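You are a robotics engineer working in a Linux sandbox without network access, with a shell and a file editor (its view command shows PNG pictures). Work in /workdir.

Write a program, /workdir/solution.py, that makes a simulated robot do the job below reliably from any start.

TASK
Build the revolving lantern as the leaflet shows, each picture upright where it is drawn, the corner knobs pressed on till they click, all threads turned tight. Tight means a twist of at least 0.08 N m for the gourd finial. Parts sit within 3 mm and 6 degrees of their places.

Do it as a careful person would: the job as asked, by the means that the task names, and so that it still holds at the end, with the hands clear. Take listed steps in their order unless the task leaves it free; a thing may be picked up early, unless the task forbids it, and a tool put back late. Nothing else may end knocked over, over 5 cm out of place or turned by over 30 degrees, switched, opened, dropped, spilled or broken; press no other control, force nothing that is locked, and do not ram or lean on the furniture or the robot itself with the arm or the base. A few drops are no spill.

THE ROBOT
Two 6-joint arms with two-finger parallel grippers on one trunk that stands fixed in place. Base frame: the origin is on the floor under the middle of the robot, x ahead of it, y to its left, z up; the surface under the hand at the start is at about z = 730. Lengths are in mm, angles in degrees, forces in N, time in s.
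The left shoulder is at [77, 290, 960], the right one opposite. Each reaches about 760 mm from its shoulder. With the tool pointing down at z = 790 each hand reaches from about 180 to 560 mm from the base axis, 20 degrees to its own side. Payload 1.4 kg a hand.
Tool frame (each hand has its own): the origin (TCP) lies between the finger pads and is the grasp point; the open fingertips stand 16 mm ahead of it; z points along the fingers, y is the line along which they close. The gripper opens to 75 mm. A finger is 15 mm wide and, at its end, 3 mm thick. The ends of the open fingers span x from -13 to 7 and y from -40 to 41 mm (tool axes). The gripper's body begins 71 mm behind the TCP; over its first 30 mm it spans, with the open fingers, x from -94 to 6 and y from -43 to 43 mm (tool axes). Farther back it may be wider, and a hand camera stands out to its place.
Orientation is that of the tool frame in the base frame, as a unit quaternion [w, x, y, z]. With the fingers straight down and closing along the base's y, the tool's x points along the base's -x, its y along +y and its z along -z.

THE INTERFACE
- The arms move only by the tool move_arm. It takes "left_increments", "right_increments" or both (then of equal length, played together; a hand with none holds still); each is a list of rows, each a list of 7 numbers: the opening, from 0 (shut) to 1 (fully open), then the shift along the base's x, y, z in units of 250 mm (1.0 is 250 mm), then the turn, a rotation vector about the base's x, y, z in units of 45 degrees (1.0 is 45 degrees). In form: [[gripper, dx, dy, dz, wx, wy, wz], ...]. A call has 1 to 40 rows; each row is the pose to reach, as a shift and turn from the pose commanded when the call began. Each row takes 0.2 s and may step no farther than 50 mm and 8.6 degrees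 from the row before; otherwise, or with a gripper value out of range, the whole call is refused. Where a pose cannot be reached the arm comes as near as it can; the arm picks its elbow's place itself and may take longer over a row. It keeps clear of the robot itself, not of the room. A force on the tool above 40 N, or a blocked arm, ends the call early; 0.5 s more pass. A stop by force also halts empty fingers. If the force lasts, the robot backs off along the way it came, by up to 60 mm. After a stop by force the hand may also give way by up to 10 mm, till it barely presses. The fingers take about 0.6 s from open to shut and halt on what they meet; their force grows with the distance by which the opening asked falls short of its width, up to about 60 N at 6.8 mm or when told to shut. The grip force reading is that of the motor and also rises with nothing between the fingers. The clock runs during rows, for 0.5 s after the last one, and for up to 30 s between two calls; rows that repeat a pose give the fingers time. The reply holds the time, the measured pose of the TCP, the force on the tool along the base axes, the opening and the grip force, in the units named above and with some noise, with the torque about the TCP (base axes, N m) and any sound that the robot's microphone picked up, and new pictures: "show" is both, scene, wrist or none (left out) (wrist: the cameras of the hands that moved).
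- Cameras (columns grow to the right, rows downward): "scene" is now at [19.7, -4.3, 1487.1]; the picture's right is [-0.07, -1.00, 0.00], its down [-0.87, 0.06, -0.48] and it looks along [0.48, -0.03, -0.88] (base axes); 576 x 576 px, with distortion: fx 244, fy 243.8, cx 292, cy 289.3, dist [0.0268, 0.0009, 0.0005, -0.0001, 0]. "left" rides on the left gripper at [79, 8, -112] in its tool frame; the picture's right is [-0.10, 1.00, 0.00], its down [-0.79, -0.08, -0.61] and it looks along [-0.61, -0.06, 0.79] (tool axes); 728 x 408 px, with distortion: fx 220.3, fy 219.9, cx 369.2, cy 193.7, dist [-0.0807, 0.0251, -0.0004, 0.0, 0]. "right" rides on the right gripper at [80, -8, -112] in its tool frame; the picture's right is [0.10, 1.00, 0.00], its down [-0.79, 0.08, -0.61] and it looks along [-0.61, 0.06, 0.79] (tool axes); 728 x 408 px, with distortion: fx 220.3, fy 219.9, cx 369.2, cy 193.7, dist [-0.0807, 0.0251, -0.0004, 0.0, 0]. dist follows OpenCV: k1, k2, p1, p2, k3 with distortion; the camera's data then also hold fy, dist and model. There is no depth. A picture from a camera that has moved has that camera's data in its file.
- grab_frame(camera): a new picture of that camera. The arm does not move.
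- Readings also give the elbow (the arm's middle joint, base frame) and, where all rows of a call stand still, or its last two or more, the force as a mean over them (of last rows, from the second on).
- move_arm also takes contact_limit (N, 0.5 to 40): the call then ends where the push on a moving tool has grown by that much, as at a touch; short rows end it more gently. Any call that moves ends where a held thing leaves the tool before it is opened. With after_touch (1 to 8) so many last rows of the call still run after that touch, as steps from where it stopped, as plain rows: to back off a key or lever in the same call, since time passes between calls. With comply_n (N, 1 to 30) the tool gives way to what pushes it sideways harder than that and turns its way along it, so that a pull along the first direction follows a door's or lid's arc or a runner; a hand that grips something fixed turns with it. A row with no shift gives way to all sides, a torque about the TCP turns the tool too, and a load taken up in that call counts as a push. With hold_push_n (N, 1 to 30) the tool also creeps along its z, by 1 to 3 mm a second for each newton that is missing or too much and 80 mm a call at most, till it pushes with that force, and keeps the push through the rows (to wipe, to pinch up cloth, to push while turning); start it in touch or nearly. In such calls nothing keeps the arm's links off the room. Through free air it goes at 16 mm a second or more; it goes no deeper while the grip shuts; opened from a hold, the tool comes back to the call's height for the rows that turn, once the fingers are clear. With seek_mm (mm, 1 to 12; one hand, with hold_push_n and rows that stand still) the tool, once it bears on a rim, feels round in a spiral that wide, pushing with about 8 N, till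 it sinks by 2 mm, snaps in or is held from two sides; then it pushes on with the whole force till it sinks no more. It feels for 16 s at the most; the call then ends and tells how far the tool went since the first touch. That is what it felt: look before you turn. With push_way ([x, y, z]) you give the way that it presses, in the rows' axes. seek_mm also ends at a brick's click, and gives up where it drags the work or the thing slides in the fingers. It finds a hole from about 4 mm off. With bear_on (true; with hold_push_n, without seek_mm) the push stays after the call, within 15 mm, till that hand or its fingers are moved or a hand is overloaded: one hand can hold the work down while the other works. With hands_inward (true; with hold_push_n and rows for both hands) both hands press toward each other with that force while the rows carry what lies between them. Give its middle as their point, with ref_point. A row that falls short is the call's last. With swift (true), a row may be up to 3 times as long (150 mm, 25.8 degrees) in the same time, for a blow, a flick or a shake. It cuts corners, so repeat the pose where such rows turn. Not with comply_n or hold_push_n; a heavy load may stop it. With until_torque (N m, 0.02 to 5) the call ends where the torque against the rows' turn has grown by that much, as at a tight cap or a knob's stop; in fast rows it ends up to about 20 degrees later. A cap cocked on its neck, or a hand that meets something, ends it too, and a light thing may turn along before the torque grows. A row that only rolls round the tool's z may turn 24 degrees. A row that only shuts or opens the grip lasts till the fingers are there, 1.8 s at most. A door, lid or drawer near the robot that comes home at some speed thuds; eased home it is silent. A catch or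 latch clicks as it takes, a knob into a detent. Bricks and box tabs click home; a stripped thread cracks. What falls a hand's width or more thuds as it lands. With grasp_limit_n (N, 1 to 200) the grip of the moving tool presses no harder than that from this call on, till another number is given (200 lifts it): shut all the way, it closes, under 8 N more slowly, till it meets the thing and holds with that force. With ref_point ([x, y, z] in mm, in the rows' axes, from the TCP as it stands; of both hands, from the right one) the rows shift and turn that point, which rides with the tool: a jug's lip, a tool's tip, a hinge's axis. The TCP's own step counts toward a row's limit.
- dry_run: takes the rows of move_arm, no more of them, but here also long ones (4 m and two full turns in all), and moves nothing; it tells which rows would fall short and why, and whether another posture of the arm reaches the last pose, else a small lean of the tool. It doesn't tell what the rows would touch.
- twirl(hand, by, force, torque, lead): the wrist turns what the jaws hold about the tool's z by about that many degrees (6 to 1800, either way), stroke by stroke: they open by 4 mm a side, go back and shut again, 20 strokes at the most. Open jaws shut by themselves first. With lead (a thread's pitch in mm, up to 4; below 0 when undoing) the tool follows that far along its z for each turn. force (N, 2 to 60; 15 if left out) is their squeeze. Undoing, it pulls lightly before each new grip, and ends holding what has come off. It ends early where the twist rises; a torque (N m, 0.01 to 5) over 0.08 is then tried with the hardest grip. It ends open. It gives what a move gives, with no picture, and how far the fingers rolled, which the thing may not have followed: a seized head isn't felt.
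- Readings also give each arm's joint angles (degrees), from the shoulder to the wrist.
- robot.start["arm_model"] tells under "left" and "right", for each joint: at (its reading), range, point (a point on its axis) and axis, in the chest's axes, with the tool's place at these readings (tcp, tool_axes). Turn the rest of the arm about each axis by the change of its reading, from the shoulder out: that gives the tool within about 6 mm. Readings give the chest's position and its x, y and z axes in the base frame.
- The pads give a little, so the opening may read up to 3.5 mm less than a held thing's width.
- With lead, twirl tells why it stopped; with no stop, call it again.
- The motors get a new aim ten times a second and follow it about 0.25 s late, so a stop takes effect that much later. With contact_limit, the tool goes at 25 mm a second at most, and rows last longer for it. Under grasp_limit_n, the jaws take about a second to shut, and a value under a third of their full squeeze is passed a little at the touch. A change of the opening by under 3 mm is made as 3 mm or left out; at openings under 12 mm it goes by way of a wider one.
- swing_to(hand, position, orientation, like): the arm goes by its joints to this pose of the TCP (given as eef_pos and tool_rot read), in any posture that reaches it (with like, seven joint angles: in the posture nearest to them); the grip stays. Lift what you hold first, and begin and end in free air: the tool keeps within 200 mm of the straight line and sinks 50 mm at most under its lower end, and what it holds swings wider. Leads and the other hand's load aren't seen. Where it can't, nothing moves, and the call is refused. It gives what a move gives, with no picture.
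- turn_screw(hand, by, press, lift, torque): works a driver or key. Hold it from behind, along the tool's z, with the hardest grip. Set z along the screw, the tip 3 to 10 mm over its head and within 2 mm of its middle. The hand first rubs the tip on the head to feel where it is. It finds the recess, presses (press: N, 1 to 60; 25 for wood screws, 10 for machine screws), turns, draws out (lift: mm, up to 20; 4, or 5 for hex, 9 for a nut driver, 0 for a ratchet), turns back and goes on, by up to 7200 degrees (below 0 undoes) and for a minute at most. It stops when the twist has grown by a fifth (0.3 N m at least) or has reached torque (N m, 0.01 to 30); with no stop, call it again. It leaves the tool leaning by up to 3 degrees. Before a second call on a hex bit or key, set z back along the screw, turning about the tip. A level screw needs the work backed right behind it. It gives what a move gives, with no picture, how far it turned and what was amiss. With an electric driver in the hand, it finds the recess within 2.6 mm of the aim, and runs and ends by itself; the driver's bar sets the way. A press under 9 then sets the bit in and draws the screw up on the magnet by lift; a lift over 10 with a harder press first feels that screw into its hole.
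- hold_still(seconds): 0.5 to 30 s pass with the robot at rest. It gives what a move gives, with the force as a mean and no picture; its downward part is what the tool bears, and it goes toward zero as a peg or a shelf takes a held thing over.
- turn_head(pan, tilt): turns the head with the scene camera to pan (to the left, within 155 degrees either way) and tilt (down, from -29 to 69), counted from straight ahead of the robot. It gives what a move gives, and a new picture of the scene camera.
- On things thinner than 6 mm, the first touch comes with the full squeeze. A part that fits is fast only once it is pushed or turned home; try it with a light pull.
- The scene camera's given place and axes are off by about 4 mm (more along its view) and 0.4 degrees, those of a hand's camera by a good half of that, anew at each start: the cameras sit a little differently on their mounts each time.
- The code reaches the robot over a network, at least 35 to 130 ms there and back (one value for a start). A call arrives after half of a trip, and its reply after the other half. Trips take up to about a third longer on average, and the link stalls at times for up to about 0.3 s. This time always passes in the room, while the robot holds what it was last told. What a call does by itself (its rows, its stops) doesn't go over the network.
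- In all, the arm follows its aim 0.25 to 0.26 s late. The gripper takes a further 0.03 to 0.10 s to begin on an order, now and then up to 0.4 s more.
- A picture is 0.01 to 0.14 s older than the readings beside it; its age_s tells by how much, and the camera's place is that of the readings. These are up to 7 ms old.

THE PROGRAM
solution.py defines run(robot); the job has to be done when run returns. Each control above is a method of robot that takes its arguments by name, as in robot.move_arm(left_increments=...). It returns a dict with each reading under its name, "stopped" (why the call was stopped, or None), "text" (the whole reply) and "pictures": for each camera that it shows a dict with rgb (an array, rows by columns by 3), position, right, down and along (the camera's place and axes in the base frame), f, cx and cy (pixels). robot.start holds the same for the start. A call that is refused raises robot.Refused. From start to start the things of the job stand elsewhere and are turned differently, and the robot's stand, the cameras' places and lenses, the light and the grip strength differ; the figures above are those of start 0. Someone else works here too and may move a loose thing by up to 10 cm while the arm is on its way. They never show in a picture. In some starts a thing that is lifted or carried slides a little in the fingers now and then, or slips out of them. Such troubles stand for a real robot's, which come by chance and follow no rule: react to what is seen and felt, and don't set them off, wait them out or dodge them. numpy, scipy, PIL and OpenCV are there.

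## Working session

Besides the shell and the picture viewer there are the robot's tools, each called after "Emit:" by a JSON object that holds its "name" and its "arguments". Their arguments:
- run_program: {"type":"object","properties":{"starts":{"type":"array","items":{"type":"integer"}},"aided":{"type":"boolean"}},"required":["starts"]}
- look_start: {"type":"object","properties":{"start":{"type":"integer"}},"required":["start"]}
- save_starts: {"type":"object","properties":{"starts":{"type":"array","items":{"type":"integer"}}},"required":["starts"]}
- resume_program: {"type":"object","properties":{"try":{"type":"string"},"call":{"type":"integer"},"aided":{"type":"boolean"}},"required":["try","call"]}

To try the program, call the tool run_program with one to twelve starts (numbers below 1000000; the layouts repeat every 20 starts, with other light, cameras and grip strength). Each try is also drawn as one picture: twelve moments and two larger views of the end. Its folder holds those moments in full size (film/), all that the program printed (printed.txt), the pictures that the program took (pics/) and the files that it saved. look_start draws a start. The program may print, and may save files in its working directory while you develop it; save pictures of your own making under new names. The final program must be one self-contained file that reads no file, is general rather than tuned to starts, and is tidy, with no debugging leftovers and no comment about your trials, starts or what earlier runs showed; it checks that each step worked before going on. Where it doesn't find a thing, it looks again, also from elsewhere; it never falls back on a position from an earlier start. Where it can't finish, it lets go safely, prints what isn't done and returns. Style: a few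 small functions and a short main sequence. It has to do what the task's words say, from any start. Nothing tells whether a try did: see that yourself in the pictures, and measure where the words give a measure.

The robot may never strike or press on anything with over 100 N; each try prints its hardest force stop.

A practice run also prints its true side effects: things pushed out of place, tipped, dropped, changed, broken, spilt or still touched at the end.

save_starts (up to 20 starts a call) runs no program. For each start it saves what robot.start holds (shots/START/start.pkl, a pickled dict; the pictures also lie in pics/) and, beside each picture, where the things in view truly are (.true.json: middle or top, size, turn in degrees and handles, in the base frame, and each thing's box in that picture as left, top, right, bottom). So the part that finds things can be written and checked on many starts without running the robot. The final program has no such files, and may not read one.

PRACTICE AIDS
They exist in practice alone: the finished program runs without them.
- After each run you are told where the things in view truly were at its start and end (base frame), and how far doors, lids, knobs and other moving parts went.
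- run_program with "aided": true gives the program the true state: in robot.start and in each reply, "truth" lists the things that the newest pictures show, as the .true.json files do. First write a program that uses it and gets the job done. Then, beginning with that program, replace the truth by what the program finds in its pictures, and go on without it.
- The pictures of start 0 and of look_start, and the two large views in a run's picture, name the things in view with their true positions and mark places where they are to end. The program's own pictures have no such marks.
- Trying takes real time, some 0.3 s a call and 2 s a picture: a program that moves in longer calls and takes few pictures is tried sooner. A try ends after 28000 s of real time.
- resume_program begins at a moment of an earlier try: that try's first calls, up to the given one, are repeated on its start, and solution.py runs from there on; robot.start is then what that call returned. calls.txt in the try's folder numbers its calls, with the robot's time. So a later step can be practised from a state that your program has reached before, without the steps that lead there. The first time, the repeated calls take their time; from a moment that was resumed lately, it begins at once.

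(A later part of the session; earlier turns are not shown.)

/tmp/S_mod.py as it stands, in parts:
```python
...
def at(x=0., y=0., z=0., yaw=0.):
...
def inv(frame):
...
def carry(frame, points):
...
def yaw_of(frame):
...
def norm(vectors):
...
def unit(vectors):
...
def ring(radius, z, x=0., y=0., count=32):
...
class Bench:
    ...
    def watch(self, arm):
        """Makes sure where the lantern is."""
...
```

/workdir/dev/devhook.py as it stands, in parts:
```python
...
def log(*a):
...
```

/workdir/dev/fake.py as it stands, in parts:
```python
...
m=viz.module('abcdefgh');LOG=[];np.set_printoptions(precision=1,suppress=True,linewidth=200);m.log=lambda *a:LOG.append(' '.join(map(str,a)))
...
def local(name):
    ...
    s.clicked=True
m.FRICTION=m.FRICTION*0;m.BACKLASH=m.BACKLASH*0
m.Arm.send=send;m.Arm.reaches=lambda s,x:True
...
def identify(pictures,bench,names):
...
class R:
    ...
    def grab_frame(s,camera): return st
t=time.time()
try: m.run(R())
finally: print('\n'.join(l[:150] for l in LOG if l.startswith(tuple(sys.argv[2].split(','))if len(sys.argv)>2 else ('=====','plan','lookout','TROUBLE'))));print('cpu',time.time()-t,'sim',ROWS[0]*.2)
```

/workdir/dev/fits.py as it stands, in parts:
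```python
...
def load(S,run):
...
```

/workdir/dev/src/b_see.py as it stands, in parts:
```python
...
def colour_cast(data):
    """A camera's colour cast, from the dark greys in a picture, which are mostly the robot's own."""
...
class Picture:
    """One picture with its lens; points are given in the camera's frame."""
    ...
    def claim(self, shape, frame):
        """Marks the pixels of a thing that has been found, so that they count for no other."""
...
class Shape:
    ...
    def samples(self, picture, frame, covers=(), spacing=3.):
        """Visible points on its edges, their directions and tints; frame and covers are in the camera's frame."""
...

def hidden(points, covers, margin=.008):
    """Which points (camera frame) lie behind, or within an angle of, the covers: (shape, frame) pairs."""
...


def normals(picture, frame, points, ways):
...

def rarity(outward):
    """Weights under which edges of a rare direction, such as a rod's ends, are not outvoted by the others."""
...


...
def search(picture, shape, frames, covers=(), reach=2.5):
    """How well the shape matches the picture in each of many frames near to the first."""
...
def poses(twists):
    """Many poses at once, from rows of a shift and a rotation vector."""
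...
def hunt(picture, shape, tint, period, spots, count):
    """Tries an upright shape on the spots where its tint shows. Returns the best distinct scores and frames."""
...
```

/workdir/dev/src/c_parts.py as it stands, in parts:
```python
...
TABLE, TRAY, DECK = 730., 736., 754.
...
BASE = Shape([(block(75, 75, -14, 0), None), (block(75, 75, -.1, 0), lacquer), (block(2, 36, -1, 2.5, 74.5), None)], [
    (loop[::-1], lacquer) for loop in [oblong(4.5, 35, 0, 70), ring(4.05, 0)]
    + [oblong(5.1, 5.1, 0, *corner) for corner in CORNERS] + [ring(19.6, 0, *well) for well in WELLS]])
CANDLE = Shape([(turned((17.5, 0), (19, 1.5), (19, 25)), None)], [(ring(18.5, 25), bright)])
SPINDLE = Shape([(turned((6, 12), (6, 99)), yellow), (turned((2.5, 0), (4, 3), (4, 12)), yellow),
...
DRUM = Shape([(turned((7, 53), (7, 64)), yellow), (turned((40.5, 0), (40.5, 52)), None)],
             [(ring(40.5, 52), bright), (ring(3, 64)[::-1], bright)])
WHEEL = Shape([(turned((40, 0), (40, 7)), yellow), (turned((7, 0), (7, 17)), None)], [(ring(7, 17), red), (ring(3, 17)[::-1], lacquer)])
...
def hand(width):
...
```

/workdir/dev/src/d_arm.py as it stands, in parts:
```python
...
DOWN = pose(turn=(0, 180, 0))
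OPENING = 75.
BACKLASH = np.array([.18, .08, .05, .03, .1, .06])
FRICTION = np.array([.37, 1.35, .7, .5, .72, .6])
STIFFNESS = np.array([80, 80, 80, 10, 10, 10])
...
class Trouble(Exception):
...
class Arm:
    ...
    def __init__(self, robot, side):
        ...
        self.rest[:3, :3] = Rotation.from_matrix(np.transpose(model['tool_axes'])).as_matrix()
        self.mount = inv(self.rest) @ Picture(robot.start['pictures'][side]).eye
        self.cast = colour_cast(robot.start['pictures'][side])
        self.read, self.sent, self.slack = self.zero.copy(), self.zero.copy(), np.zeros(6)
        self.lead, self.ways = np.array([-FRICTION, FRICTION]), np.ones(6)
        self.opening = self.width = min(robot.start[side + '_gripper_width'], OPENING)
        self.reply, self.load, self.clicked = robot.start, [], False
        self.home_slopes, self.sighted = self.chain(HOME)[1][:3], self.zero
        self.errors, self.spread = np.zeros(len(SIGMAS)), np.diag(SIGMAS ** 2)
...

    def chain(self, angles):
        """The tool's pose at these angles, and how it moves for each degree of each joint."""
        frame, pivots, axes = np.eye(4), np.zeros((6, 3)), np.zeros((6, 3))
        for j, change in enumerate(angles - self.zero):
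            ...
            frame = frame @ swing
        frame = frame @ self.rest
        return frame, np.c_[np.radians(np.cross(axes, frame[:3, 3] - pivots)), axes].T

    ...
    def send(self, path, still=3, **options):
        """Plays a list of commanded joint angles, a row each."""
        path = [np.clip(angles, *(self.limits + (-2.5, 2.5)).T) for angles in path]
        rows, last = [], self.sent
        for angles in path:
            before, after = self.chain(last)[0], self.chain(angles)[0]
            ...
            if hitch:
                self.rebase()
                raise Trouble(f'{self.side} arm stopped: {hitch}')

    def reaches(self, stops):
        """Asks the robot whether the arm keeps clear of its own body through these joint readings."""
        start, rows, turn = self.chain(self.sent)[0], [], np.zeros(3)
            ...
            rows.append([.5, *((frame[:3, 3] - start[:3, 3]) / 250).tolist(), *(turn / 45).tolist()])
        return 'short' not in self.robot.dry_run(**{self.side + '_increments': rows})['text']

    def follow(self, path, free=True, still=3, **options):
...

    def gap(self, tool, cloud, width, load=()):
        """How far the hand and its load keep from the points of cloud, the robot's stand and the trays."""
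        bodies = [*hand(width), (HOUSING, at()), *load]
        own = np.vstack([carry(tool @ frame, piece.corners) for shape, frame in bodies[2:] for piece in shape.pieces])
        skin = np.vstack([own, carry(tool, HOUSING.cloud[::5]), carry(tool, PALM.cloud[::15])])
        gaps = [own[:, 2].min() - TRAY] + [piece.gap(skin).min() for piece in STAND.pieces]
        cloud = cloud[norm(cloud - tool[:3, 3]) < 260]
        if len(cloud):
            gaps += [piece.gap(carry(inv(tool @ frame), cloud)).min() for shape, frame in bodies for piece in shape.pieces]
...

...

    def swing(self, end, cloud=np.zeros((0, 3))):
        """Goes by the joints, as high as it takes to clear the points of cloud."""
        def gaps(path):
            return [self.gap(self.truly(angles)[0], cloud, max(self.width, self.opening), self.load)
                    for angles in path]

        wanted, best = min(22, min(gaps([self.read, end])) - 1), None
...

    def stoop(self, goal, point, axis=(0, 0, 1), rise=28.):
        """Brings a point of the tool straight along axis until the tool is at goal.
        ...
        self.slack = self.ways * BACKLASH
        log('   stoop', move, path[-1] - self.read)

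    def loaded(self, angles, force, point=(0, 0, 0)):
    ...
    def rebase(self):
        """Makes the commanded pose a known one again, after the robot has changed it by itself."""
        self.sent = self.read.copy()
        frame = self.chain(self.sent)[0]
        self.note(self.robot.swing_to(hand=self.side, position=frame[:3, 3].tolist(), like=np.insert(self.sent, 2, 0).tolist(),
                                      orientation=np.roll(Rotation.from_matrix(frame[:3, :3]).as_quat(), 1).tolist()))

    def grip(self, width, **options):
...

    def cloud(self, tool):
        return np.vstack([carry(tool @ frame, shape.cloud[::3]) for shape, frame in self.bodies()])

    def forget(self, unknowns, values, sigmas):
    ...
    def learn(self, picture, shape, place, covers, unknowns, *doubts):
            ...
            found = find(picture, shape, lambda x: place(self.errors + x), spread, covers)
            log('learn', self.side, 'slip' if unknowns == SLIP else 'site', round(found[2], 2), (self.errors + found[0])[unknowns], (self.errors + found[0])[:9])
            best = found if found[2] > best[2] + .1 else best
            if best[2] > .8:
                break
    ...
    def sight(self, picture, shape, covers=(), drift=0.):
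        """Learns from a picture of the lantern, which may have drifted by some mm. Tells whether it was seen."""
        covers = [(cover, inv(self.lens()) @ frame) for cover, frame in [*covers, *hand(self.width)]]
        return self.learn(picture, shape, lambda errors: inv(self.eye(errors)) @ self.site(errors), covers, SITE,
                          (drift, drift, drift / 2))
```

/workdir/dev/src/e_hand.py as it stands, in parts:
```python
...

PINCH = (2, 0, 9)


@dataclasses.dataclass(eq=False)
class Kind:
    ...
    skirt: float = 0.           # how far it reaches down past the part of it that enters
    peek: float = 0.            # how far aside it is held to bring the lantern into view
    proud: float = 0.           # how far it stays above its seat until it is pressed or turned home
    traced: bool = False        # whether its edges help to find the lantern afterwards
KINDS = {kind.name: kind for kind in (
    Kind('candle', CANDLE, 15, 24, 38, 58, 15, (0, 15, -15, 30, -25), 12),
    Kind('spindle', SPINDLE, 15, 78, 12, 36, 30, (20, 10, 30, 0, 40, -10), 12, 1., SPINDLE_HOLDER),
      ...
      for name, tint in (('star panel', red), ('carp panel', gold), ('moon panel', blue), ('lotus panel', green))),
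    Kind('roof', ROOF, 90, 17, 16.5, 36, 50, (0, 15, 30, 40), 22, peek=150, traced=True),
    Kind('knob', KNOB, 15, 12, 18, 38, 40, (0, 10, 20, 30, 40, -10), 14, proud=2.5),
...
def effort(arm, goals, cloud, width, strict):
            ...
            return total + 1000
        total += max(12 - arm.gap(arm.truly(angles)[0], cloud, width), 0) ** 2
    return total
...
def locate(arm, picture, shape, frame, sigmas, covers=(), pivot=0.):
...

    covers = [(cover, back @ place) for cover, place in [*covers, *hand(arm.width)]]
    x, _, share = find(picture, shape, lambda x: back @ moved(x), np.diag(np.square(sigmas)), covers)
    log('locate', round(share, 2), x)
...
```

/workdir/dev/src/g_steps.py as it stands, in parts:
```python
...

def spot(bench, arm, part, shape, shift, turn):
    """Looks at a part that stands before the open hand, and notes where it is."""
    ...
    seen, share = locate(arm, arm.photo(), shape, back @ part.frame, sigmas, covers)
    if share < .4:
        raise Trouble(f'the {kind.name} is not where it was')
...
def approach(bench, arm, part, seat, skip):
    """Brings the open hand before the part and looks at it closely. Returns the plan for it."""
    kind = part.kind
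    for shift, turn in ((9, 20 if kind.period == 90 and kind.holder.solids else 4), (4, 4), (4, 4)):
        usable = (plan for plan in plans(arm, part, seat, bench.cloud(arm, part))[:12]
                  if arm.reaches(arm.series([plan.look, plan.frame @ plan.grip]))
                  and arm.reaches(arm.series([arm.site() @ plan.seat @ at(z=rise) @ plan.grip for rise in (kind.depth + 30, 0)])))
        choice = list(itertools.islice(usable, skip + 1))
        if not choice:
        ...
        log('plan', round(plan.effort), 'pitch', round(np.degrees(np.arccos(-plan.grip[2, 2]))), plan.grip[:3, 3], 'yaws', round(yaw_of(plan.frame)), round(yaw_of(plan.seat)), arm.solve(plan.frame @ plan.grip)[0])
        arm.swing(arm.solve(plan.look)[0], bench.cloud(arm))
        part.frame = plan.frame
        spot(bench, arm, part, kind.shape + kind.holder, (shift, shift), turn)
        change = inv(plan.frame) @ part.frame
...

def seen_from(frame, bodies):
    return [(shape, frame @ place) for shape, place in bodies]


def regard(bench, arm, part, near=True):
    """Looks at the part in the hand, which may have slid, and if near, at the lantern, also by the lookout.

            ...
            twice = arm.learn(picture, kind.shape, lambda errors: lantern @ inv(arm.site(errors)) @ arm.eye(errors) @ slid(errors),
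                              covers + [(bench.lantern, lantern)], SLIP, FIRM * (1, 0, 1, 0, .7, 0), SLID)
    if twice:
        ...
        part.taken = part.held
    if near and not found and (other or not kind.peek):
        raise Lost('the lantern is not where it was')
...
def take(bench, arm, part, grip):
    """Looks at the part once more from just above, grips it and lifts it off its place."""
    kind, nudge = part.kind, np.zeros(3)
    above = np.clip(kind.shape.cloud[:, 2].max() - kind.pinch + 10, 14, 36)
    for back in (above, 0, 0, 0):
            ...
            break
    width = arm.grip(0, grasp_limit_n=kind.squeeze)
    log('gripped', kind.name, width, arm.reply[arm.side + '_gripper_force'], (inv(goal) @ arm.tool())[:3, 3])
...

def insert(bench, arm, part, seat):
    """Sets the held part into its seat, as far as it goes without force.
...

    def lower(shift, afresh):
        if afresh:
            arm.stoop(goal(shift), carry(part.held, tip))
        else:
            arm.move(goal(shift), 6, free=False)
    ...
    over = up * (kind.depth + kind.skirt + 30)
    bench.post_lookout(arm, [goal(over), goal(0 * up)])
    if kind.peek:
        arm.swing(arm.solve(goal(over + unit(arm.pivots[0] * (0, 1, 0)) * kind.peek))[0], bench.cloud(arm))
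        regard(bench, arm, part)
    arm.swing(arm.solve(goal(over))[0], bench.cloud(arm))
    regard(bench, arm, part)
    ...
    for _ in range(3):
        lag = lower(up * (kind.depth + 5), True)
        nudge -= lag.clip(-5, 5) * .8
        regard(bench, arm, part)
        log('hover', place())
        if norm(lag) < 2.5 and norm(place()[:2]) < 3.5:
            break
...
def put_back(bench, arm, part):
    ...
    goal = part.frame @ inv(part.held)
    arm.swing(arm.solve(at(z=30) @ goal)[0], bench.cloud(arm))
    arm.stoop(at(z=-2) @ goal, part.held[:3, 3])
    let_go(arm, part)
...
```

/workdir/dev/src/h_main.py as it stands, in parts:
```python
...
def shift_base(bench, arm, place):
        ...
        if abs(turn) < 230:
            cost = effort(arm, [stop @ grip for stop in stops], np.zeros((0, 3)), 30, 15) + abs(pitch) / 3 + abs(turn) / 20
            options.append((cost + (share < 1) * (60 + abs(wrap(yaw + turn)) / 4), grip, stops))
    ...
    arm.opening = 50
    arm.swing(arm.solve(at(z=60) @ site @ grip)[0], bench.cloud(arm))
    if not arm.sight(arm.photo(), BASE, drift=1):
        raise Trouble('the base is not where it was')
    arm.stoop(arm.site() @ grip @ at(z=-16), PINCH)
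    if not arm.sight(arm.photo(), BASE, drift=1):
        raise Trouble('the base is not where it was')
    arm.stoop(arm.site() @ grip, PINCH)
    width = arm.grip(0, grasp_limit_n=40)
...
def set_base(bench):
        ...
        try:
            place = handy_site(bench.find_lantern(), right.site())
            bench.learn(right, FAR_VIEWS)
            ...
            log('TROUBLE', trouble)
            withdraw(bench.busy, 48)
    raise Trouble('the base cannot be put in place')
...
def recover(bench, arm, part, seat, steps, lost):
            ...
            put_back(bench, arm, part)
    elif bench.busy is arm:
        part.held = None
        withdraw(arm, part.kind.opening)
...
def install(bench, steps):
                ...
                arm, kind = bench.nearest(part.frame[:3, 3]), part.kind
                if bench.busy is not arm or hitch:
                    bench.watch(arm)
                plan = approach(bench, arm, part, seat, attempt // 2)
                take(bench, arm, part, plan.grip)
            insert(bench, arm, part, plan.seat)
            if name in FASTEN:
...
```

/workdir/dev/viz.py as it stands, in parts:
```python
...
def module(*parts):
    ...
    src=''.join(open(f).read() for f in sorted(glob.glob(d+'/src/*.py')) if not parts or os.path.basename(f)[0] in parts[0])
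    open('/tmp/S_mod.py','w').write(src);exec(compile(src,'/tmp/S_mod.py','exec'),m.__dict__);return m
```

```bash
cd /workdir/dev; python3 - <<'P'
import re
def sub(f,a,b,n=1):
    s=open('src/'+f).read();assert s.count(a)>=1,(f,a);open('src/'+f,'w').write(s.replace(a,b) if n==0 else s.replace(a,b,n))
f='c_parts.py'
sub(f,"ring(18.5, 25)","ring(18.7, 25)")
sub(f,"[(ring(40.5, 52), bright), (ring(3, 64)[::-1], bright)]","[(ring(38.8, 52)[::-1], bright), (ring(3, 64)[::-1], bright)]")
sub(f,"STAND = ","BALL = 60 * unit(np.array([way for way in itertools.product(range(-2, 3), repeat=3) if max(map(abs, way)) == 2], float))\nSTAND = ")
f='d_arm.py'
sub(f,'''        self.reply, self.load, self.clicked = robot.start, [], False
''','''        self.reply, self.load, self.clicked, self.stale, self.mate = robot.start, [], False, False, None
''')
sub(f,'''        self.mount = inv(self.rest) @ Picture(robot.start['pictures'][side]).eye
        self.cast = colour_cast(robot.start['pictures'][side])
''','''        self.camera, self.cast = Picture(robot.start['pictures'][side]), colour_cast(robot.start['pictures'][side])
        self.mount = inv(self.rest) @ self.camera.eye
''')
sub(f,'''    def chain(self, angles):
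        """The tool's pose at these angles, and how it moves for each degree of each joint."""
''','''    def links(self, angles):
        """The tool's pose at these angles, a point on each joint's axis, and the axes."""
''')
sub(f,'''        frame = frame @ self.rest
        return frame, np.c_''','''        return frame @ self.rest, pivots, axes

    def chain(self, angles):
        """The tool's pose at these angles, and how it moves for each degree of each joint."""
        frame, pivots, axes = self.links(angles)
        return frame, np.c_''')
sub(f,'''        """Plays a list of commanded joint angles, a row each."""
''','''        """Plays a list of commanded joint angles, a row each."""
        if self.stale:
            self.rebase()
''')
sub(f,'''                self.rebase()
                raise Trouble(f'{self.side} arm stopped: {hitch}')
''','''                for arm in (self, self.mate):
                    arm.note(self.reply)
                    arm.sent, arm.stale = arm.read, True
                raise Trouble(f'{self.side} arm stopped: {hitch}')
''')
sub(f,'''        """Asks the robot whether the arm keeps clear of its own body through these joint readings."""''',
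'''        """Asks the robot whether the arm keeps clear of its trunk through these joint readings."""''')
sub(f,'''        return 'short' not in self.robot.dry_run(**{self.side + '_increments': rows})['text']
''','''        text = self.robot.dry_run(**{self.side + '_increments': rows})['text']
        return 'short' not in text or 'other arm' in text
''')
sub(f,'''    def gap(self, tool, cloud, width, load=()):
        """How far the hand and its load keep from the points of cloud, the robot's stand and the trays."""
        bodies = [*hand(width), (HOUSING, at()), *load]
''','''    def balls(self, angles):
        """The middles of four balls that hold the elbow, the forearm and the wrist."""
        pivots = self.links(angles)[1]
        return np.array([pivots[2], pivots[2:4].mean(0), pivots[3], pivots[4]])

    def gap(self, angles, cloud, width, load=()):
        """How far the arm and its load keep from the points of cloud, the robot's stand and the trays."""
        tool, bodies = self.truly(angles)[0], [*hand(width), (HOUSING, at()), *load]
''')
sub(f,'''        cloud = cloud[norm(cloud - tool[:3, 3]) < 260]
''','''        gaps += [norm(cloud - ball).min() - norm(BALL[0]) for ball in self.balls(angles)]
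        cloud = cloud[norm(cloud - tool[:3, 3]) < 260]
''')
sub(f,"def swing(self, end, cloud=np.zeros((0, 3))):","def swing(self, end, cloud):")
sub(f,'''            return [self.gap(self.truly(angles)[0], cloud, max(self.width, self.opening), self.load)
                    for angles in path]
''','''            return [self.gap(angles, cloud, max(self.width, self.opening), self.load) for angles in path]
''')
sub(f,"def stoop(self, goal, point, axis=(0, 0, 1), rise=28.):","def stoop(self, goal, point, axis=(0, 0, 1), rise=28., free=True):")
sub(f,'''        log('   stoop', move, path[-1] - self.read)
''','''        log('   stoop', move, path[-1] - self.read, self.lead[(move > 0).astype(int), range(6)], end)
        if free:
            short = (path[-1] - self.read).clip(-1.5, 1.5)
            self.lead[(move > 0).astype(int), range(6)] += .9 * short - .55 * short.clip(-.35, .35)

    def settle(self, goal, within=2.2):
        """Stoops along the fingers until their pinch is where goal has it."""
        for _ in range(4):
            self.stoop(goal, PINCH, -goal[:3, 2])
            log('settle', carry(self.tool(), PINCH) - carry(goal, PINCH))
            if norm(carry(goal, PINCH) - carry(self.tool(), PINCH)) < within:
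                break
''')
sub(f,'''        self.sent = self.read.copy()
        frame = self.chain(self.sent)[0]
        self.note(self.robot.swing_to(hand=self.side, position=frame[:3, 3].tolist(), like=np.insert(self.sent, 2, 0).tolist(),
                                      orientation=np.roll(Rotation.from_matrix(frame[:3, :3]).as_quat(), 1).tolist()))
''','''        frame = self.chain(self.read)[0]
        with contextlib.suppress(self.robot.Refused):
            reply = self.robot.swing_to(hand=self.side, position=frame[:3, 3].tolist(), like=np.insert(self.read, 2, 0).tolist(),
                                        orientation=np.roll(Rotation.from_matrix(frame[:3, :3]).as_quat(), 1).tolist())
            self.sent, self.stale = self.read, False
            self.note(reply)
''')
sub(f,'''    def cloud(self, tool):
        return np.vstack([carry(tool @ frame, shape.cloud[::3]) for shape, frame in self.bodies()])
''','''    def cloud(self, angles):
        tool = self.truly(angles)[0]
        return np.vstack([carry(tool @ frame, shape.cloud[::3]) for shape, frame in self.bodies()]
                         + [ball + BALL for ball in self.balls(angles)])
''')
sub(f,'''            log('learn', self.side, 'slip' if unknowns == SLIP else 'site', round(found[2], 2), (self.errors + found[0])[unknowns], (self.errors + found[0])[:9])
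            best = found if found[2] > best[2] + .1 else best
''','''            merit = found[2] - (unknowns == SLIP) * max(found[0] @ np.linalg.solve(spread, found[0]) - 10, 0) / 25
            log('learn', self.side, 'slip' if unknowns == SLIP else 'site', round(found[2], 2), (self.errors + found[0])[unknowns], round(merit, 2), (self.errors + found[0])[:9])
            best = (*found[:2], merit) if merit > best[2] + .1 else best
''')
sub(f,'''        covers = [(cover, inv(self.lens()) @ frame) for cover, frame in [*covers, *hand(self.width)]]
        return self.learn(picture, shape, lambda errors: inv(self.eye(errors)) @ self.site(errors), covers, SITE,
                          (drift, drift, drift / 2))
''','''        covers = seen_from(inv(self.lens()), [*covers, *hand(self.width)])
        return self.learn(picture, shape, lambda errors: inv(self.eye(errors)) @ self.site(errors), covers, SITE,
                          (drift, drift, drift / 2))
''')
sub(f,"OPENING = 75.\n","OPENING = 75.\nPINCH = (2, 0, 9)\n")
sub('e_hand.py',"PINCH = (2, 0, 9)\n\n\n","")
sub('e_hand.py',"arm.gap(arm.truly(angles)[0], cloud, width)","arm.gap(angles, cloud, width)")
sub('e_hand.py','''    peek: float = 0.            # how far aside it is held to bring the lantern into view
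''','')
sub('e_hand.py',"peek=150, ","")
sub('e_hand.py',"    covers = [(cover, back @ place) for cover, place in [*covers, *hand(arm.width)]]\n","    covers = seen_from(back, [*covers, *hand(arm.width)])\n")
sub('e_hand.py',"Kind('candle', CANDLE, 15, 24, 38, 58, 15,","Kind('candle', CANDLE, 15, 23, 38, 58, 22,")
sub('g_steps.py','''def seen_from(frame, bodies):
    return [(shape, frame @ place) for shape, place in bodies]


''','')
sub('b_see.py','''def hidden(points, covers''','''def seen_from(frame, bodies):
    """Shapes with their frames, given in another frame."""
    return [(shape, frame @ place) for shape, place in bodies]


def hidden(points, covers''')
sub('b_see.py','''def rarity(outward):''','''def worth(picture, shape, frame, way, covers):
    """How much a picture would tell of a shape's shift along a way; all is given in the camera's frame."""
    points, ways, _ = shape.samples(picture, frame, covers)
    pixels, outward = normals(picture, frame, points, ways)
    return (((picture.pixels(carry(frame, points) + way) - pixels) * outward).sum(-1) ** 2).sum()


def rarity(outward):''')
P
cat > src/f_bench.py <<'P'


# ---------------------------------------------------------------- the bench: what stands where

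PARK = np.array([-40, 5, 85, 80, 90, -20.])
HANDY = (350, -55)
# Where the idle hand may stand to watch the lantern: ahead of it, to the hand's own side, above the deck, yaw and pitch.
LOOKOUTS = ((135, 110, 160, 80, 20), (120, 150, 160, 75, 20), (150, 185, 160, 75, 20), (120, 170, 225, 70, 20), (-50, 185, 190, 10, 20))


def grid(z, spacing=5.):
    """Points over the part of the table that the arms reach."""
    x, y = np.meshgrid(np.arange(150, 720, spacing), np.arange(-720, 560, spacing), indexing='ij')
    return np.stack([x, y, np.full(x.shape, z)], -1)


class Bench:
    """The arms, the loose parts, and the lantern as far as it is built."""

    def __init__(self, robot):
        self.robot, self.arms = robot, [Arm(robot, side) for side in ('left', 'right')]
        self.arms[0].mate, self.arms[1].mate = self.arms[::-1]
        self.cast = colour_cast(robot.start['pictures']['scene'])
        self.loose, self.lantern, self.lookout = None, BASE, None

    def things(self, arm, but=None):
        """Points on the lantern and the loose parts; before the survey, wherever parts might be."""
        if self.loose is None:
            points = grid(895., 25.).reshape(-1, 3)
            others = [points[norm(points[:, :2] - arm.site()[:2, 3]) > 190]]
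        else:
            others = [carry(part.frame, part.kind.shape.cloud) for part in self.loose if part is not but and part.held is None]
        return np.vstack([carry(arm.site(), self.lantern.cloud), *others])

    def swing(self, arm, angles):
        arm.swing(angles, np.vstack([self.things(arm), arm.mate.cloud(arm.mate.read)]))

    def nearest(self, point):
        return min(self.arms, key=lambda arm: norm(arm.pivots[0, :2] - point[:2]))

    def park(self, but=None):
        for arm in self.arms[::-1] if self.lookout is self.arms[1] else self.arms:
            if arm is not but and np.abs(arm.read - PARK).max() > 10:
                self.swing(arm, PARK)
        self.lookout = None

    def doubt(self, arm, angles, tools):
        """How unsure it stays where the arm's load is at these poses, if the other arm looks on from these angles."""
        other, (shape, held), total = arm.mate, arm.load[0], 0
        back = inv(other.truly(angles)[0] @ other.lens())
        fingers, lantern = seen_from(inv(other.lens()), hand(12)), back @ other.site()
        for tool, weight in zip(tools, (1, .4)):
            tool = lantern @ inv(arm.site()) @ tool
            covers = fingers + seen_from(tool, arm.bodies()[:-1])
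            depth = unit((tool @ held - tool @ arm.lens())[:3, 3])
            total += weight / (worth(other.camera, shape, tool @ held, depth, covers + [(self.lantern, lantern)]) + .5)
        return total + 2 / (worth(other.camera, self.lantern, lantern, lantern[:3, 2], covers) + .5)

    def post_lookout(self, arm, tools, skip):
        """Brings the other hand to where it best sees the arm's load, clear of the arm at these poses."""
        other, options = arm.mate, []
        side, cloud = np.sign(other.pivots[0, 1]), np.vstack([self.things(other), *map(arm.cloud, arm.series(tools))])
        for x, y, z, yaw, pitch in LOOKOUTS:
            angles, miss = other.solve(aim(other.site()[:3, 3] + (x, side * y, z), -side * yaw, pitch))
            if miss < 25 and other.gap(angles, cloud, 12) > 38:
                there = np.abs(other.read - angles).max() < 5
                options.append((self.doubt(arm, angles, tools[1:]) * (.7 if there else 1), there, angles))
        options.sort(key=lambda option: option[0])
        for doubt, there, angles in options[skip:] + options[:skip]:
            if there or other.reaches([angles]):
                if not there:
                    other.opening = 12
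                    self.swing(other, angles)
                log('lookout', round(doubt, 2), len(options), there, other.tool()[:3, 3] - other.site()[:3, 3])
                self.lookout = other
                return
        self.park(arm)

    def relay(self, arm):
        """The arm's tool in the frame of the lookout's tool, by way of the lantern that both have seen."""
        return inv(self.lookout.tool()) @ self.lookout.site() @ inv(arm.site()) @ arm.tool()

    def overview(self):
        self.park()
        return Picture(self.robot.grab_frame(camera='scene')['pictures']['scene'], self.cast)

    def peer(self, arm, goal):
        """A picture by the hand at goal, or None if it cannot get there."""
        angles, miss = arm.solve(goal)
        self.park(arm)
        if miss < 60 and arm.gap(angles, self.things(arm), OPENING, arm.load) > 20 and arm.reaches([angles]):
            arm.opening = arm.opening if arm.load else OPENING
            self.swing(arm, angles)
            return arm.photo()
        log('no view', goal[:3, 3], round(miss))

    def view(self, arm, turn=0., pitch=25., back=80., lean=0., drift=1.):
        """Looks at the lantern, turned from the arm's own side. Tells whether it was seen."""
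        top = arm.site()[:3, 3] + (0, 0, self.lantern.cloud[:, 2].max())
        picture = self.peer(arm, aim(top, arm.heading(top) + turn, pitch, back, lean))
        return picture is not None and arm.sight(picture, self.lantern, arm.load, drift)

    def learn(self, arm, views):
        """Learns the arm's errors from views of the base."""
        if sum(self.view(arm, *view, drift=0.) for view in views) < 2:
            raise Trouble(f'the {arm.side} hand does not see the base')

    def find_base(self):
        """Finds the bare base in the head's picture, which it returns."""
        picture = self.overview()
        if self.loose is None:
            picture.claim(ROOF, hunt(picture, ROOF, red, 90, grid(TRAY).reshape(-1, 3), 1)[0][1])
        for part in self.loose or ():
            picture.claim(part.kind.shape, part.frame)
        score, frame = hunt(picture, BASE, red, 360, grid(DECK).reshape(-1, 3), 1)[0]
        log('base', round(score, 2), frame[:2, 3], yaw_of(frame))
        for arm in self.arms:
            arm.expect(frame, 6, 3)
        return picture

    def find_lantern(self):
        """Finds the partly built lantern, which may have been shifted, first by the head and then by a free hand."""
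        picture, arm = self.overview(), min(self.arms, key=lambda arm: len(arm.load))
        before, shifts = arm.site(), np.array(list(itertools.product(range(-120, 121, 3), repeat=2)))
        frames = poses(np.pad(shifts[norm(shifts).argsort()], ((0, 0), (0, 4)))) @ before
        scores = search(picture, self.lantern, inv(picture.eye) @ frames, reach=1.5)
        log('lantern', scores.max(), scores[0], frames[scores.argmax()][:2, 3])
        for frame, turn in itertools.product((frames[scores.argmax()], before), (0, 30)):
            arm.expect(frame, 6, 3)
            if self.view(arm, turn, 20):
                arm.mate.expect(arm.site(), 3, 1)
                return
        arm.expect(before, 6, 3)
        raise Lost('the lantern is not to be found')

    def survey(self, names):
        """Looks from the head and from both hands where the parts with these names stand."""
        pictures = [self.overview()]
        for arm in self.arms:
            side = np.sign(arm.pivots[0, 1])
            for x, y, yaw in ((300, 230, -10), (300, 420, 10)):
                picture = self.peer(arm, aim((x, side * y, 935), side * yaw))
                if picture:
                    picture.eye = arm.eye()
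                    pictures.append(picture)
        self.loose = identify(pictures, self, names)
P
python3 - <<'P'
import re
def sub(f,a,b,n=1):
    f='/workdir/dev/src/'+f;s=open(f).read();assert s.count(a)>=1,(f,a);open(f,'w').write(s.replace(a,b) if n==0 else s.replace(a,b,n))
f='g_steps.py'
sub(f,"def spot(bench, arm, part, shape, shift, turn):","def spot(bench, arm, part, shape, shift, turn, least):")
sub(f,"    if share < .4:","    if share < least:")
sub(f,"bench.cloud(arm, part))[:12]","bench.things(arm, part))[:12]")
sub(f,"arm.swing(arm.solve(plan.look)[0], bench.cloud(arm))","bench.swing(arm, arm.solve(plan.look)[0])")
sub(f,"kind.shape + kind.holder, (shift, shift), turn)","kind.shape + kind.holder, (shift, shift), turn, .45)")
sub(f,"    if near and not found and (other or not kind.peek):","    if near and not found:")
sub(f,"SLIP, FIRM * (1, 0, 1, 0, .7, 0), SLID)","SLIP, FIRM * (1, 0, 1, 0, .7, 0), .7 * SLID)")
s=open('/workdir/dev/src/'+f).read()
a=s.index("    kind, nudge = part.kind, np.zeros(3)\n    above");b=s.index("    width = arm.grip(0, grasp_limit_n=kind.squeeze)")
sub(f,s[a:b],'''    kind = part.kind
    arm.settle(part.frame @ grip @ at(z=-np.clip(kind.shape.cloud[:, 2].max() - kind.pinch + 10, 14, 36)), 5)
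    spot(bench, arm, part, kind.front or kind.shape + kind.holder, (.5 if kind.front else 2, 2), 1, .2 if kind.front else .35)
    goal = part.frame @ grip
    arm.settle(goal)
''')
sub(f,"def insert(bench, arm, part, seat):","def insert(bench, arm, part, seat, skip):")
sub(f,'''    def lower(shift, afresh):
        if afresh:
            arm.stoop(goal(shift), carry(part.held, tip))
''','''    def lower(shift, afresh, free=False):
        if afresh:
            arm.stoop(goal(shift), carry(part.held, tip), free=free)
''')
s=open('/workdir/dev/src/'+f).read()
a=s.index("    bench.post_lookout(arm, [goal(over)");b=s.index("    regard(bench, arm, part)\n    log('over'")
sub(f,s[a:b],'''    bench.post_lookout(arm, [goal(over), goal(up * (kind.depth + 5)), goal(0 * up)], skip)
    bench.swing(arm, arm.solve(goal(over))[0])
''')
sub(f,'''        lag = lower(up * (kind.depth + 5), True)
        nudge -= lag.clip(-5, 5) * .8
''','''        lag = lower(up * (kind.depth + 5), True, True)
''')
sub(f,"        if norm(lag) < 2.5 and norm(place()[:2]) < 3.5:","        if norm(lag) < 3 and norm(place()[:2]) < 4:")
sub(f,"    arm.swing(arm.solve(at(z=30) @ goal)[0], bench.cloud(arm))\n    arm.stoop(at(z=-2) @ goal, part.held[:3, 3])","    bench.swing(arm, arm.solve(at(z=30) @ goal)[0])\n    arm.stoop(at(z=-2) @ goal, part.held[:3, 3], free=False)")
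f='h_main.py'
sub(f,"np.zeros((0, 3)), 30, 15)","np.zeros((1, 3)), 30, 15)")
sub(f,"    arm.swing(arm.solve(at(z=60) @ site @ grip)[0], bench.cloud(arm))","    bench.swing(arm, arm.solve(at(z=60) @ site @ grip)[0])")
sub(f,"    arm.stoop(arm.site() @ grip @ at(z=-16), PINCH)","    arm.settle(arm.site() @ grip @ at(z=-16), 4)")
sub(f,"    arm.stoop(arm.site() @ grip, PINCH)","    arm.settle(arm.site() @ grip)")
sub(f,"bench.find_lantern(), right.site())","bench.find_base(), right.site())")
sub(f,"            withdraw(bench.busy, 48)","            withdraw(right, 48)")
sub(f,'''    elif bench.busy is arm:
''','''    else:
''')
sub(f,'''                if bench.busy is not arm or hitch:
                    bench.watch(arm)
''','''                if bench.lookout is not arm.mate:
                    bench.park(arm)
''')
sub(f,"insert(bench, arm, part, plan.seat)","insert(bench, arm, part, plan.seat, attempt // 2)")
P
sed -i "s/m.FRICTION=m.FRICTION\*0/m.Arm.rebase=lambda s:None\nm.FRICTION=m.FRICTION*0/" fake.py
cat >> fake.py <<'P'
P
python3 - <<'P'
s=open('/workdir/dev/fake.py').read()
s=s.replace("t=time.time()\ntry","""import copy
CASES=[];_post=m.Bench.post_lookout
def post(b,arm,tools,skip):
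    if len(sys.argv)>3: yield_case(b,arm,tools)
    _post(b,arm,tools,skip)
def yield_case(b,arm,tools):
    other=arm.mate;side=np.sign(other.pivots[0,1]);cloud=np.vstack([b.things(other),*map(arm.cloud,arm.series(tools))]);row=[]
    for c in CAND:
        x,y,z,yaw,pitch=c;key=(c,other.side)
        if key not in IK: IK[key]=other.solve(m.aim(other.site()[:3,3]+(x,side*y,z),-side*yaw,pitch))
        angles,miss=IK[key]
        row.append(b.doubt(arm,angles,tools[1:]) if miss<15 and angles[2]<140 and other.gap(angles,cloud,12)>42 else 9)
    CASES.append((local('name'),other.side,row));pickle.dump((CAND,CASES),open(f'/tmp/look{s0}.pkl','wb'))
import itertools;IK={}
CAND=[c for c in itertools.product((-110,-40,30,90,145),(100,145,190,240),(120,165,215,270),(5,45,80),(15,35)) if c[0]+120*np.cos(np.radians(c[3]))<180]
m.Bench.post_lookout=post
t=time.time()
try""")
open('/workdir/dev/fake.py','w').write(s)
P
python3 fake.py 0
```

```text
===== candle
plan 78 pitch 15 [ 4.3  0.  31.2] yaws 0 0 [  2.   29.7 125.5  39.8  89.5   1.9]
lookout 0.85 1 False [-51.2 185.2 199.1]
===== candle
plan 79 pitch 15 [ 4.3  0.  31.2] yaws 30 0 [ -4.1  27.5 129.3  35.7  98.3 -33.2]
lookout 0.55 3 True [-51.2 185.2 199.1]
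===== spindle
plan 6 pitch 10 [ 0.4  0.  87.2] yaws -30 30 [-32.9   3.9 136.8  29.2  89.5  -2.9]
lookout 1.15 1 False [149.7 186.2 169.1]
===== drum
plan 23 pitch 15 [-1.9  0.  70.2] yaws 0 0 [ 0.  34.1 99.3 31.6 90.   0. ]
lookout 0.17 1 True [149.7 186.2 169.1]
===== wheel
plan 2 pitch 0 [ 1.  0. 25.] yaws 0 0 [  0.   32.5 116.   31.5  90.    0. ]
lookout 0.33 1 False [-51.2 185.2 199.1]
===== post
plan 43 pitch 30 [ -2.8   0.  131.8] yaws -91 -90 [ 11.  -14.9 142.9  46.3  60.5 -78.5]
===== post
plan 3 pitch 20 [ -1.2   0.  117.1] yaws -1 -90 [ 19.5  -2.2 135.8  27.4  96.2  17.5]
lookout 0.24 2 False [ 149.7 -186.2  169.1]
===== post
plan 2 pitch 20 [ -1.2   0.  117.1] yaws -1 0 [ 15.5  11.7 120.5  28.4  94.9  13.7]
lookout 0.26 4 True [ 149.7 -186.2  169.1]
===== post
plan 2 pitch 20 [ -1.2   0.  117.1] yaws -1 -90 [ 12.9  25.1 102.2  33.1  94.   11.2]
lookout 0.37 5 False [ -51.2 -185.2  199.1]
===== moon panel
plan 35 pitch 30 [-22.8   0.  121.8] yaws 89 -90 [ 12.4  -8.8 140.9  54.5 119.3 103.1]
lookout 0.13 5 False [ 134.8 -111.2  169.1]
===== carp panel
plan 18 pitch 30 [-22.8   0.  121.8] yaws 89 0 [  6.4  33.2  88.8  61.1 119.9  96.2]
lookout 0.06 5 True [ 134.8 -111.2  169.1]
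===== star panel
plan 27 pitch 37 [ -3.8   0.  121.4] yaws 89 -90 [  9.6   7.2 127.   52.2 126.5 100.7]
lookout 0.13 3 False [ -51.2 -185.2  199.1]
===== lotus panel
plan 43 pitch 44 [  7.2   0.  120.9] yaws 89 0 [  9.1  22.2 109.9  55.6 133.5 101.2]
===== roof
plan 5 pitch 0 [ 2.  0. 26.] yaws 0 90 [-19.1  50.   83.   47.   90.  -19.1]
lookout 0.04 1 False [149.7 186.2 169.1]
===== knob
plan 56 pitch 0 [ 2.  0. 21.] yaws -91 -120 [ 45.6  21.3 136.8  22.   90.  -45.4]
lookout 0.27 5 False [ -51.2 -185.2  199.1]
===== knob
plan 67 pitch 0 [ 2.  0. 21.] yaws -31 -150 [ 29.5  32.7 116.9  30.4  90.   -1.5]
lookout 0.54 4 True [ -51.2 -185.2  199.1]
===== knob
plan 73 pitch 40 [-4.3  0.  20.2] yaws 29 -90 [ 35.2  28.3 130.6   1.  125.4  57.7]
lookout 0.17 5 False [ 134.8 -111.2  169.1]
===== knob
plan 72 pitch 40 [-4.3  0.  20.2] yaws -1 -90 [ 24.3  32.4 127.1 -17.1 104.7  18.3]
lookout 0.63 1 False [ -51.2 -185.2  199.1]
===== finial
plan 8 pitch 10 [-1.6  0.  18.2] yaws 0 30 [-42.3  23.  133.2  16.4  83.3 -41.9]
lookout 0.42 1 False [149.7 186.2 169.1]
cpu 48.23706412315369 sim 1241.6000000000001
```

```bash
cd /workdir/dev; mkdir -p /tmp/frozen && cp -r src fake.py viz.py /tmp/frozen/ && cd /tmp/frozen && sed -i "s#/tmp/S_mod.py#/tmp/frozen/S_mod.py#g" viz.py && (OMP_NUM_THREADS=1 OPENBLAS_NUM_THREADS=1 nohup sh -c 'for s in 0 5 4; do python3 fake.py $s zzz look; done' > /tmp/frozen/out.txt 2>&1 &) ; cd /workdir/dev; ls ../runs/03[056]_start*/survey*[0-9].pkl | wc -l; ls ../runs/03[056]_start*/survey*[0-9].pkl | sed 's/.*runs.//; s/.pkl//; s/_start/:/; s/survey//' | tr '\n' ' '; python3 - <<'P'
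import pickle,numpy as np
t=pickle.load(open('/workdir/runs/036_start7/survey64.true.pkl','rb'));print(len(t[0]),t[1],t[2].round(1))
print(t[0][0][2][0])
P
```

```text
67
030:1/77 030:11/145 030:11/173 030:11/201 030:11/229 030:11/257 030:11/66 030:13/101 030:3/153 030:3/66 030:4/66 030:5/144 030:5/172 030:5/65 030:7/138 030:7/164 030:7/67 030:7/90 030:9/160 030:9/77 035:11/67 035:13/169 035:13/80 035:17/69 035:2/365 035:2/80 035:3/67 035:4/67 035:5/66 035:6/210 035:6/235 035:6/263 035:6/291 035:6/322 035:6/66 035:7/199 035:7/223 035:7/249 035:7/275 035:7/68 035:7/89 035:9/78 036:0/64 036:11/175 036:11/64 036:17/65 036:2/387 036:2/414 036:2/521 036:2/77 036:3/64 036:4/387 036:4/414 036:4/443 036:4/472 036:4/503 036:4/64 036:5/128 036:5/485 036:5/512 036:5/541 036:5/574 036:6/63 036:7/223 036:7/64 036:9/201 036:9/93 5 ['candle', 'candle', 'spindle', 'drum', 'wheel', 'post', 'post', 'post', 'post', 'moon panel', 'carp panel', 'star panel', 'lotus panel', 'roof', 'knob', 'knob', 'knob', 'knob', 'finial'] [[  1.    0.    0.  356. ]
 [ -0.    1.    0.  -88.2]
 [  0.    0.    1.  754. ]
 [  0.    0.    0.    1. ]]
{'name': 'lantern base', 'centre': [354.0, -90.0, 742.0], 'size': [150.0, 150.0, 24.0], 'yaw': 90.0, 'tilt': 0, 'foot_top_z': [730.0, 754.0]}
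```

```bash
cd /workdir/dev; ls; wc -l src/*; cat /tmp/frozen/out.txt; ls -la /tmp/look*.pkl; ps aux | grep fake | head
```

```text
build.sh
calib.pkl
calib1.0.pkl
calib1.6.pkl
calib2.2.pkl
cam.py
cat.py
cmp.py
devhook.py
fake.py
fits.pkl
fits.py
jobs.py
kin.py
lg.sh
lib0.py
meas.py
mont.py
mv.py
plot.py
reach.py
resume.sh
sm.sh
src
src_old1
src_old2
src_old3
src_old4
st.py
state.sh
t1.py
t10.py
t11.py
t12.py
t13.py
t14.py
t15.py
t16.py
t17.py
t18.py
t19.py
t2.py
t20.py
t21.py
t22.py
t23.py
t24.py
t25.py
t26.py
t27.py
t28.py
t29.py
t3.py
t30.py
t31.py
t32.py
t33.py
t34.py
t35.py
t36.py
t37.py
t38.py
t39.py
t4.py
t40.py
t41.py
t42.py
t43.py
t44.py
t5.py
t6.py
t7.py
t8.py
t9.py
tr.py
viz.py
x1.py
x10.py
x11.py
x12.py
x13.py
x2.py
x3.py
x4.py
x5.py
x6.py
x7.py
x8.py
x9.py
xlib.py
xsurvey.py
xtruth.py
  111 src/a_geom.py
  311 src/b_see.py
   48 src/c_parts.py
  362 src/d_arm.py
  108 src/e_hand.py
  146 src/f_bench.py
  249 src/g_steps.py
  145 src/h_main.py
 1480 total
-rw-r--r-- 1 agent agent 30526 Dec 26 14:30 /tmp/look0.pkl
agent     9437  0.0  0.1   5260  4172 ?        S    14:30   0:00 sh -c for s in 0 5 4; do python3 fake.py $s zzz look; done
agent     9467  0.0  0.0   4320  2672 ?        S    14:30   0:00 grep fake
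```

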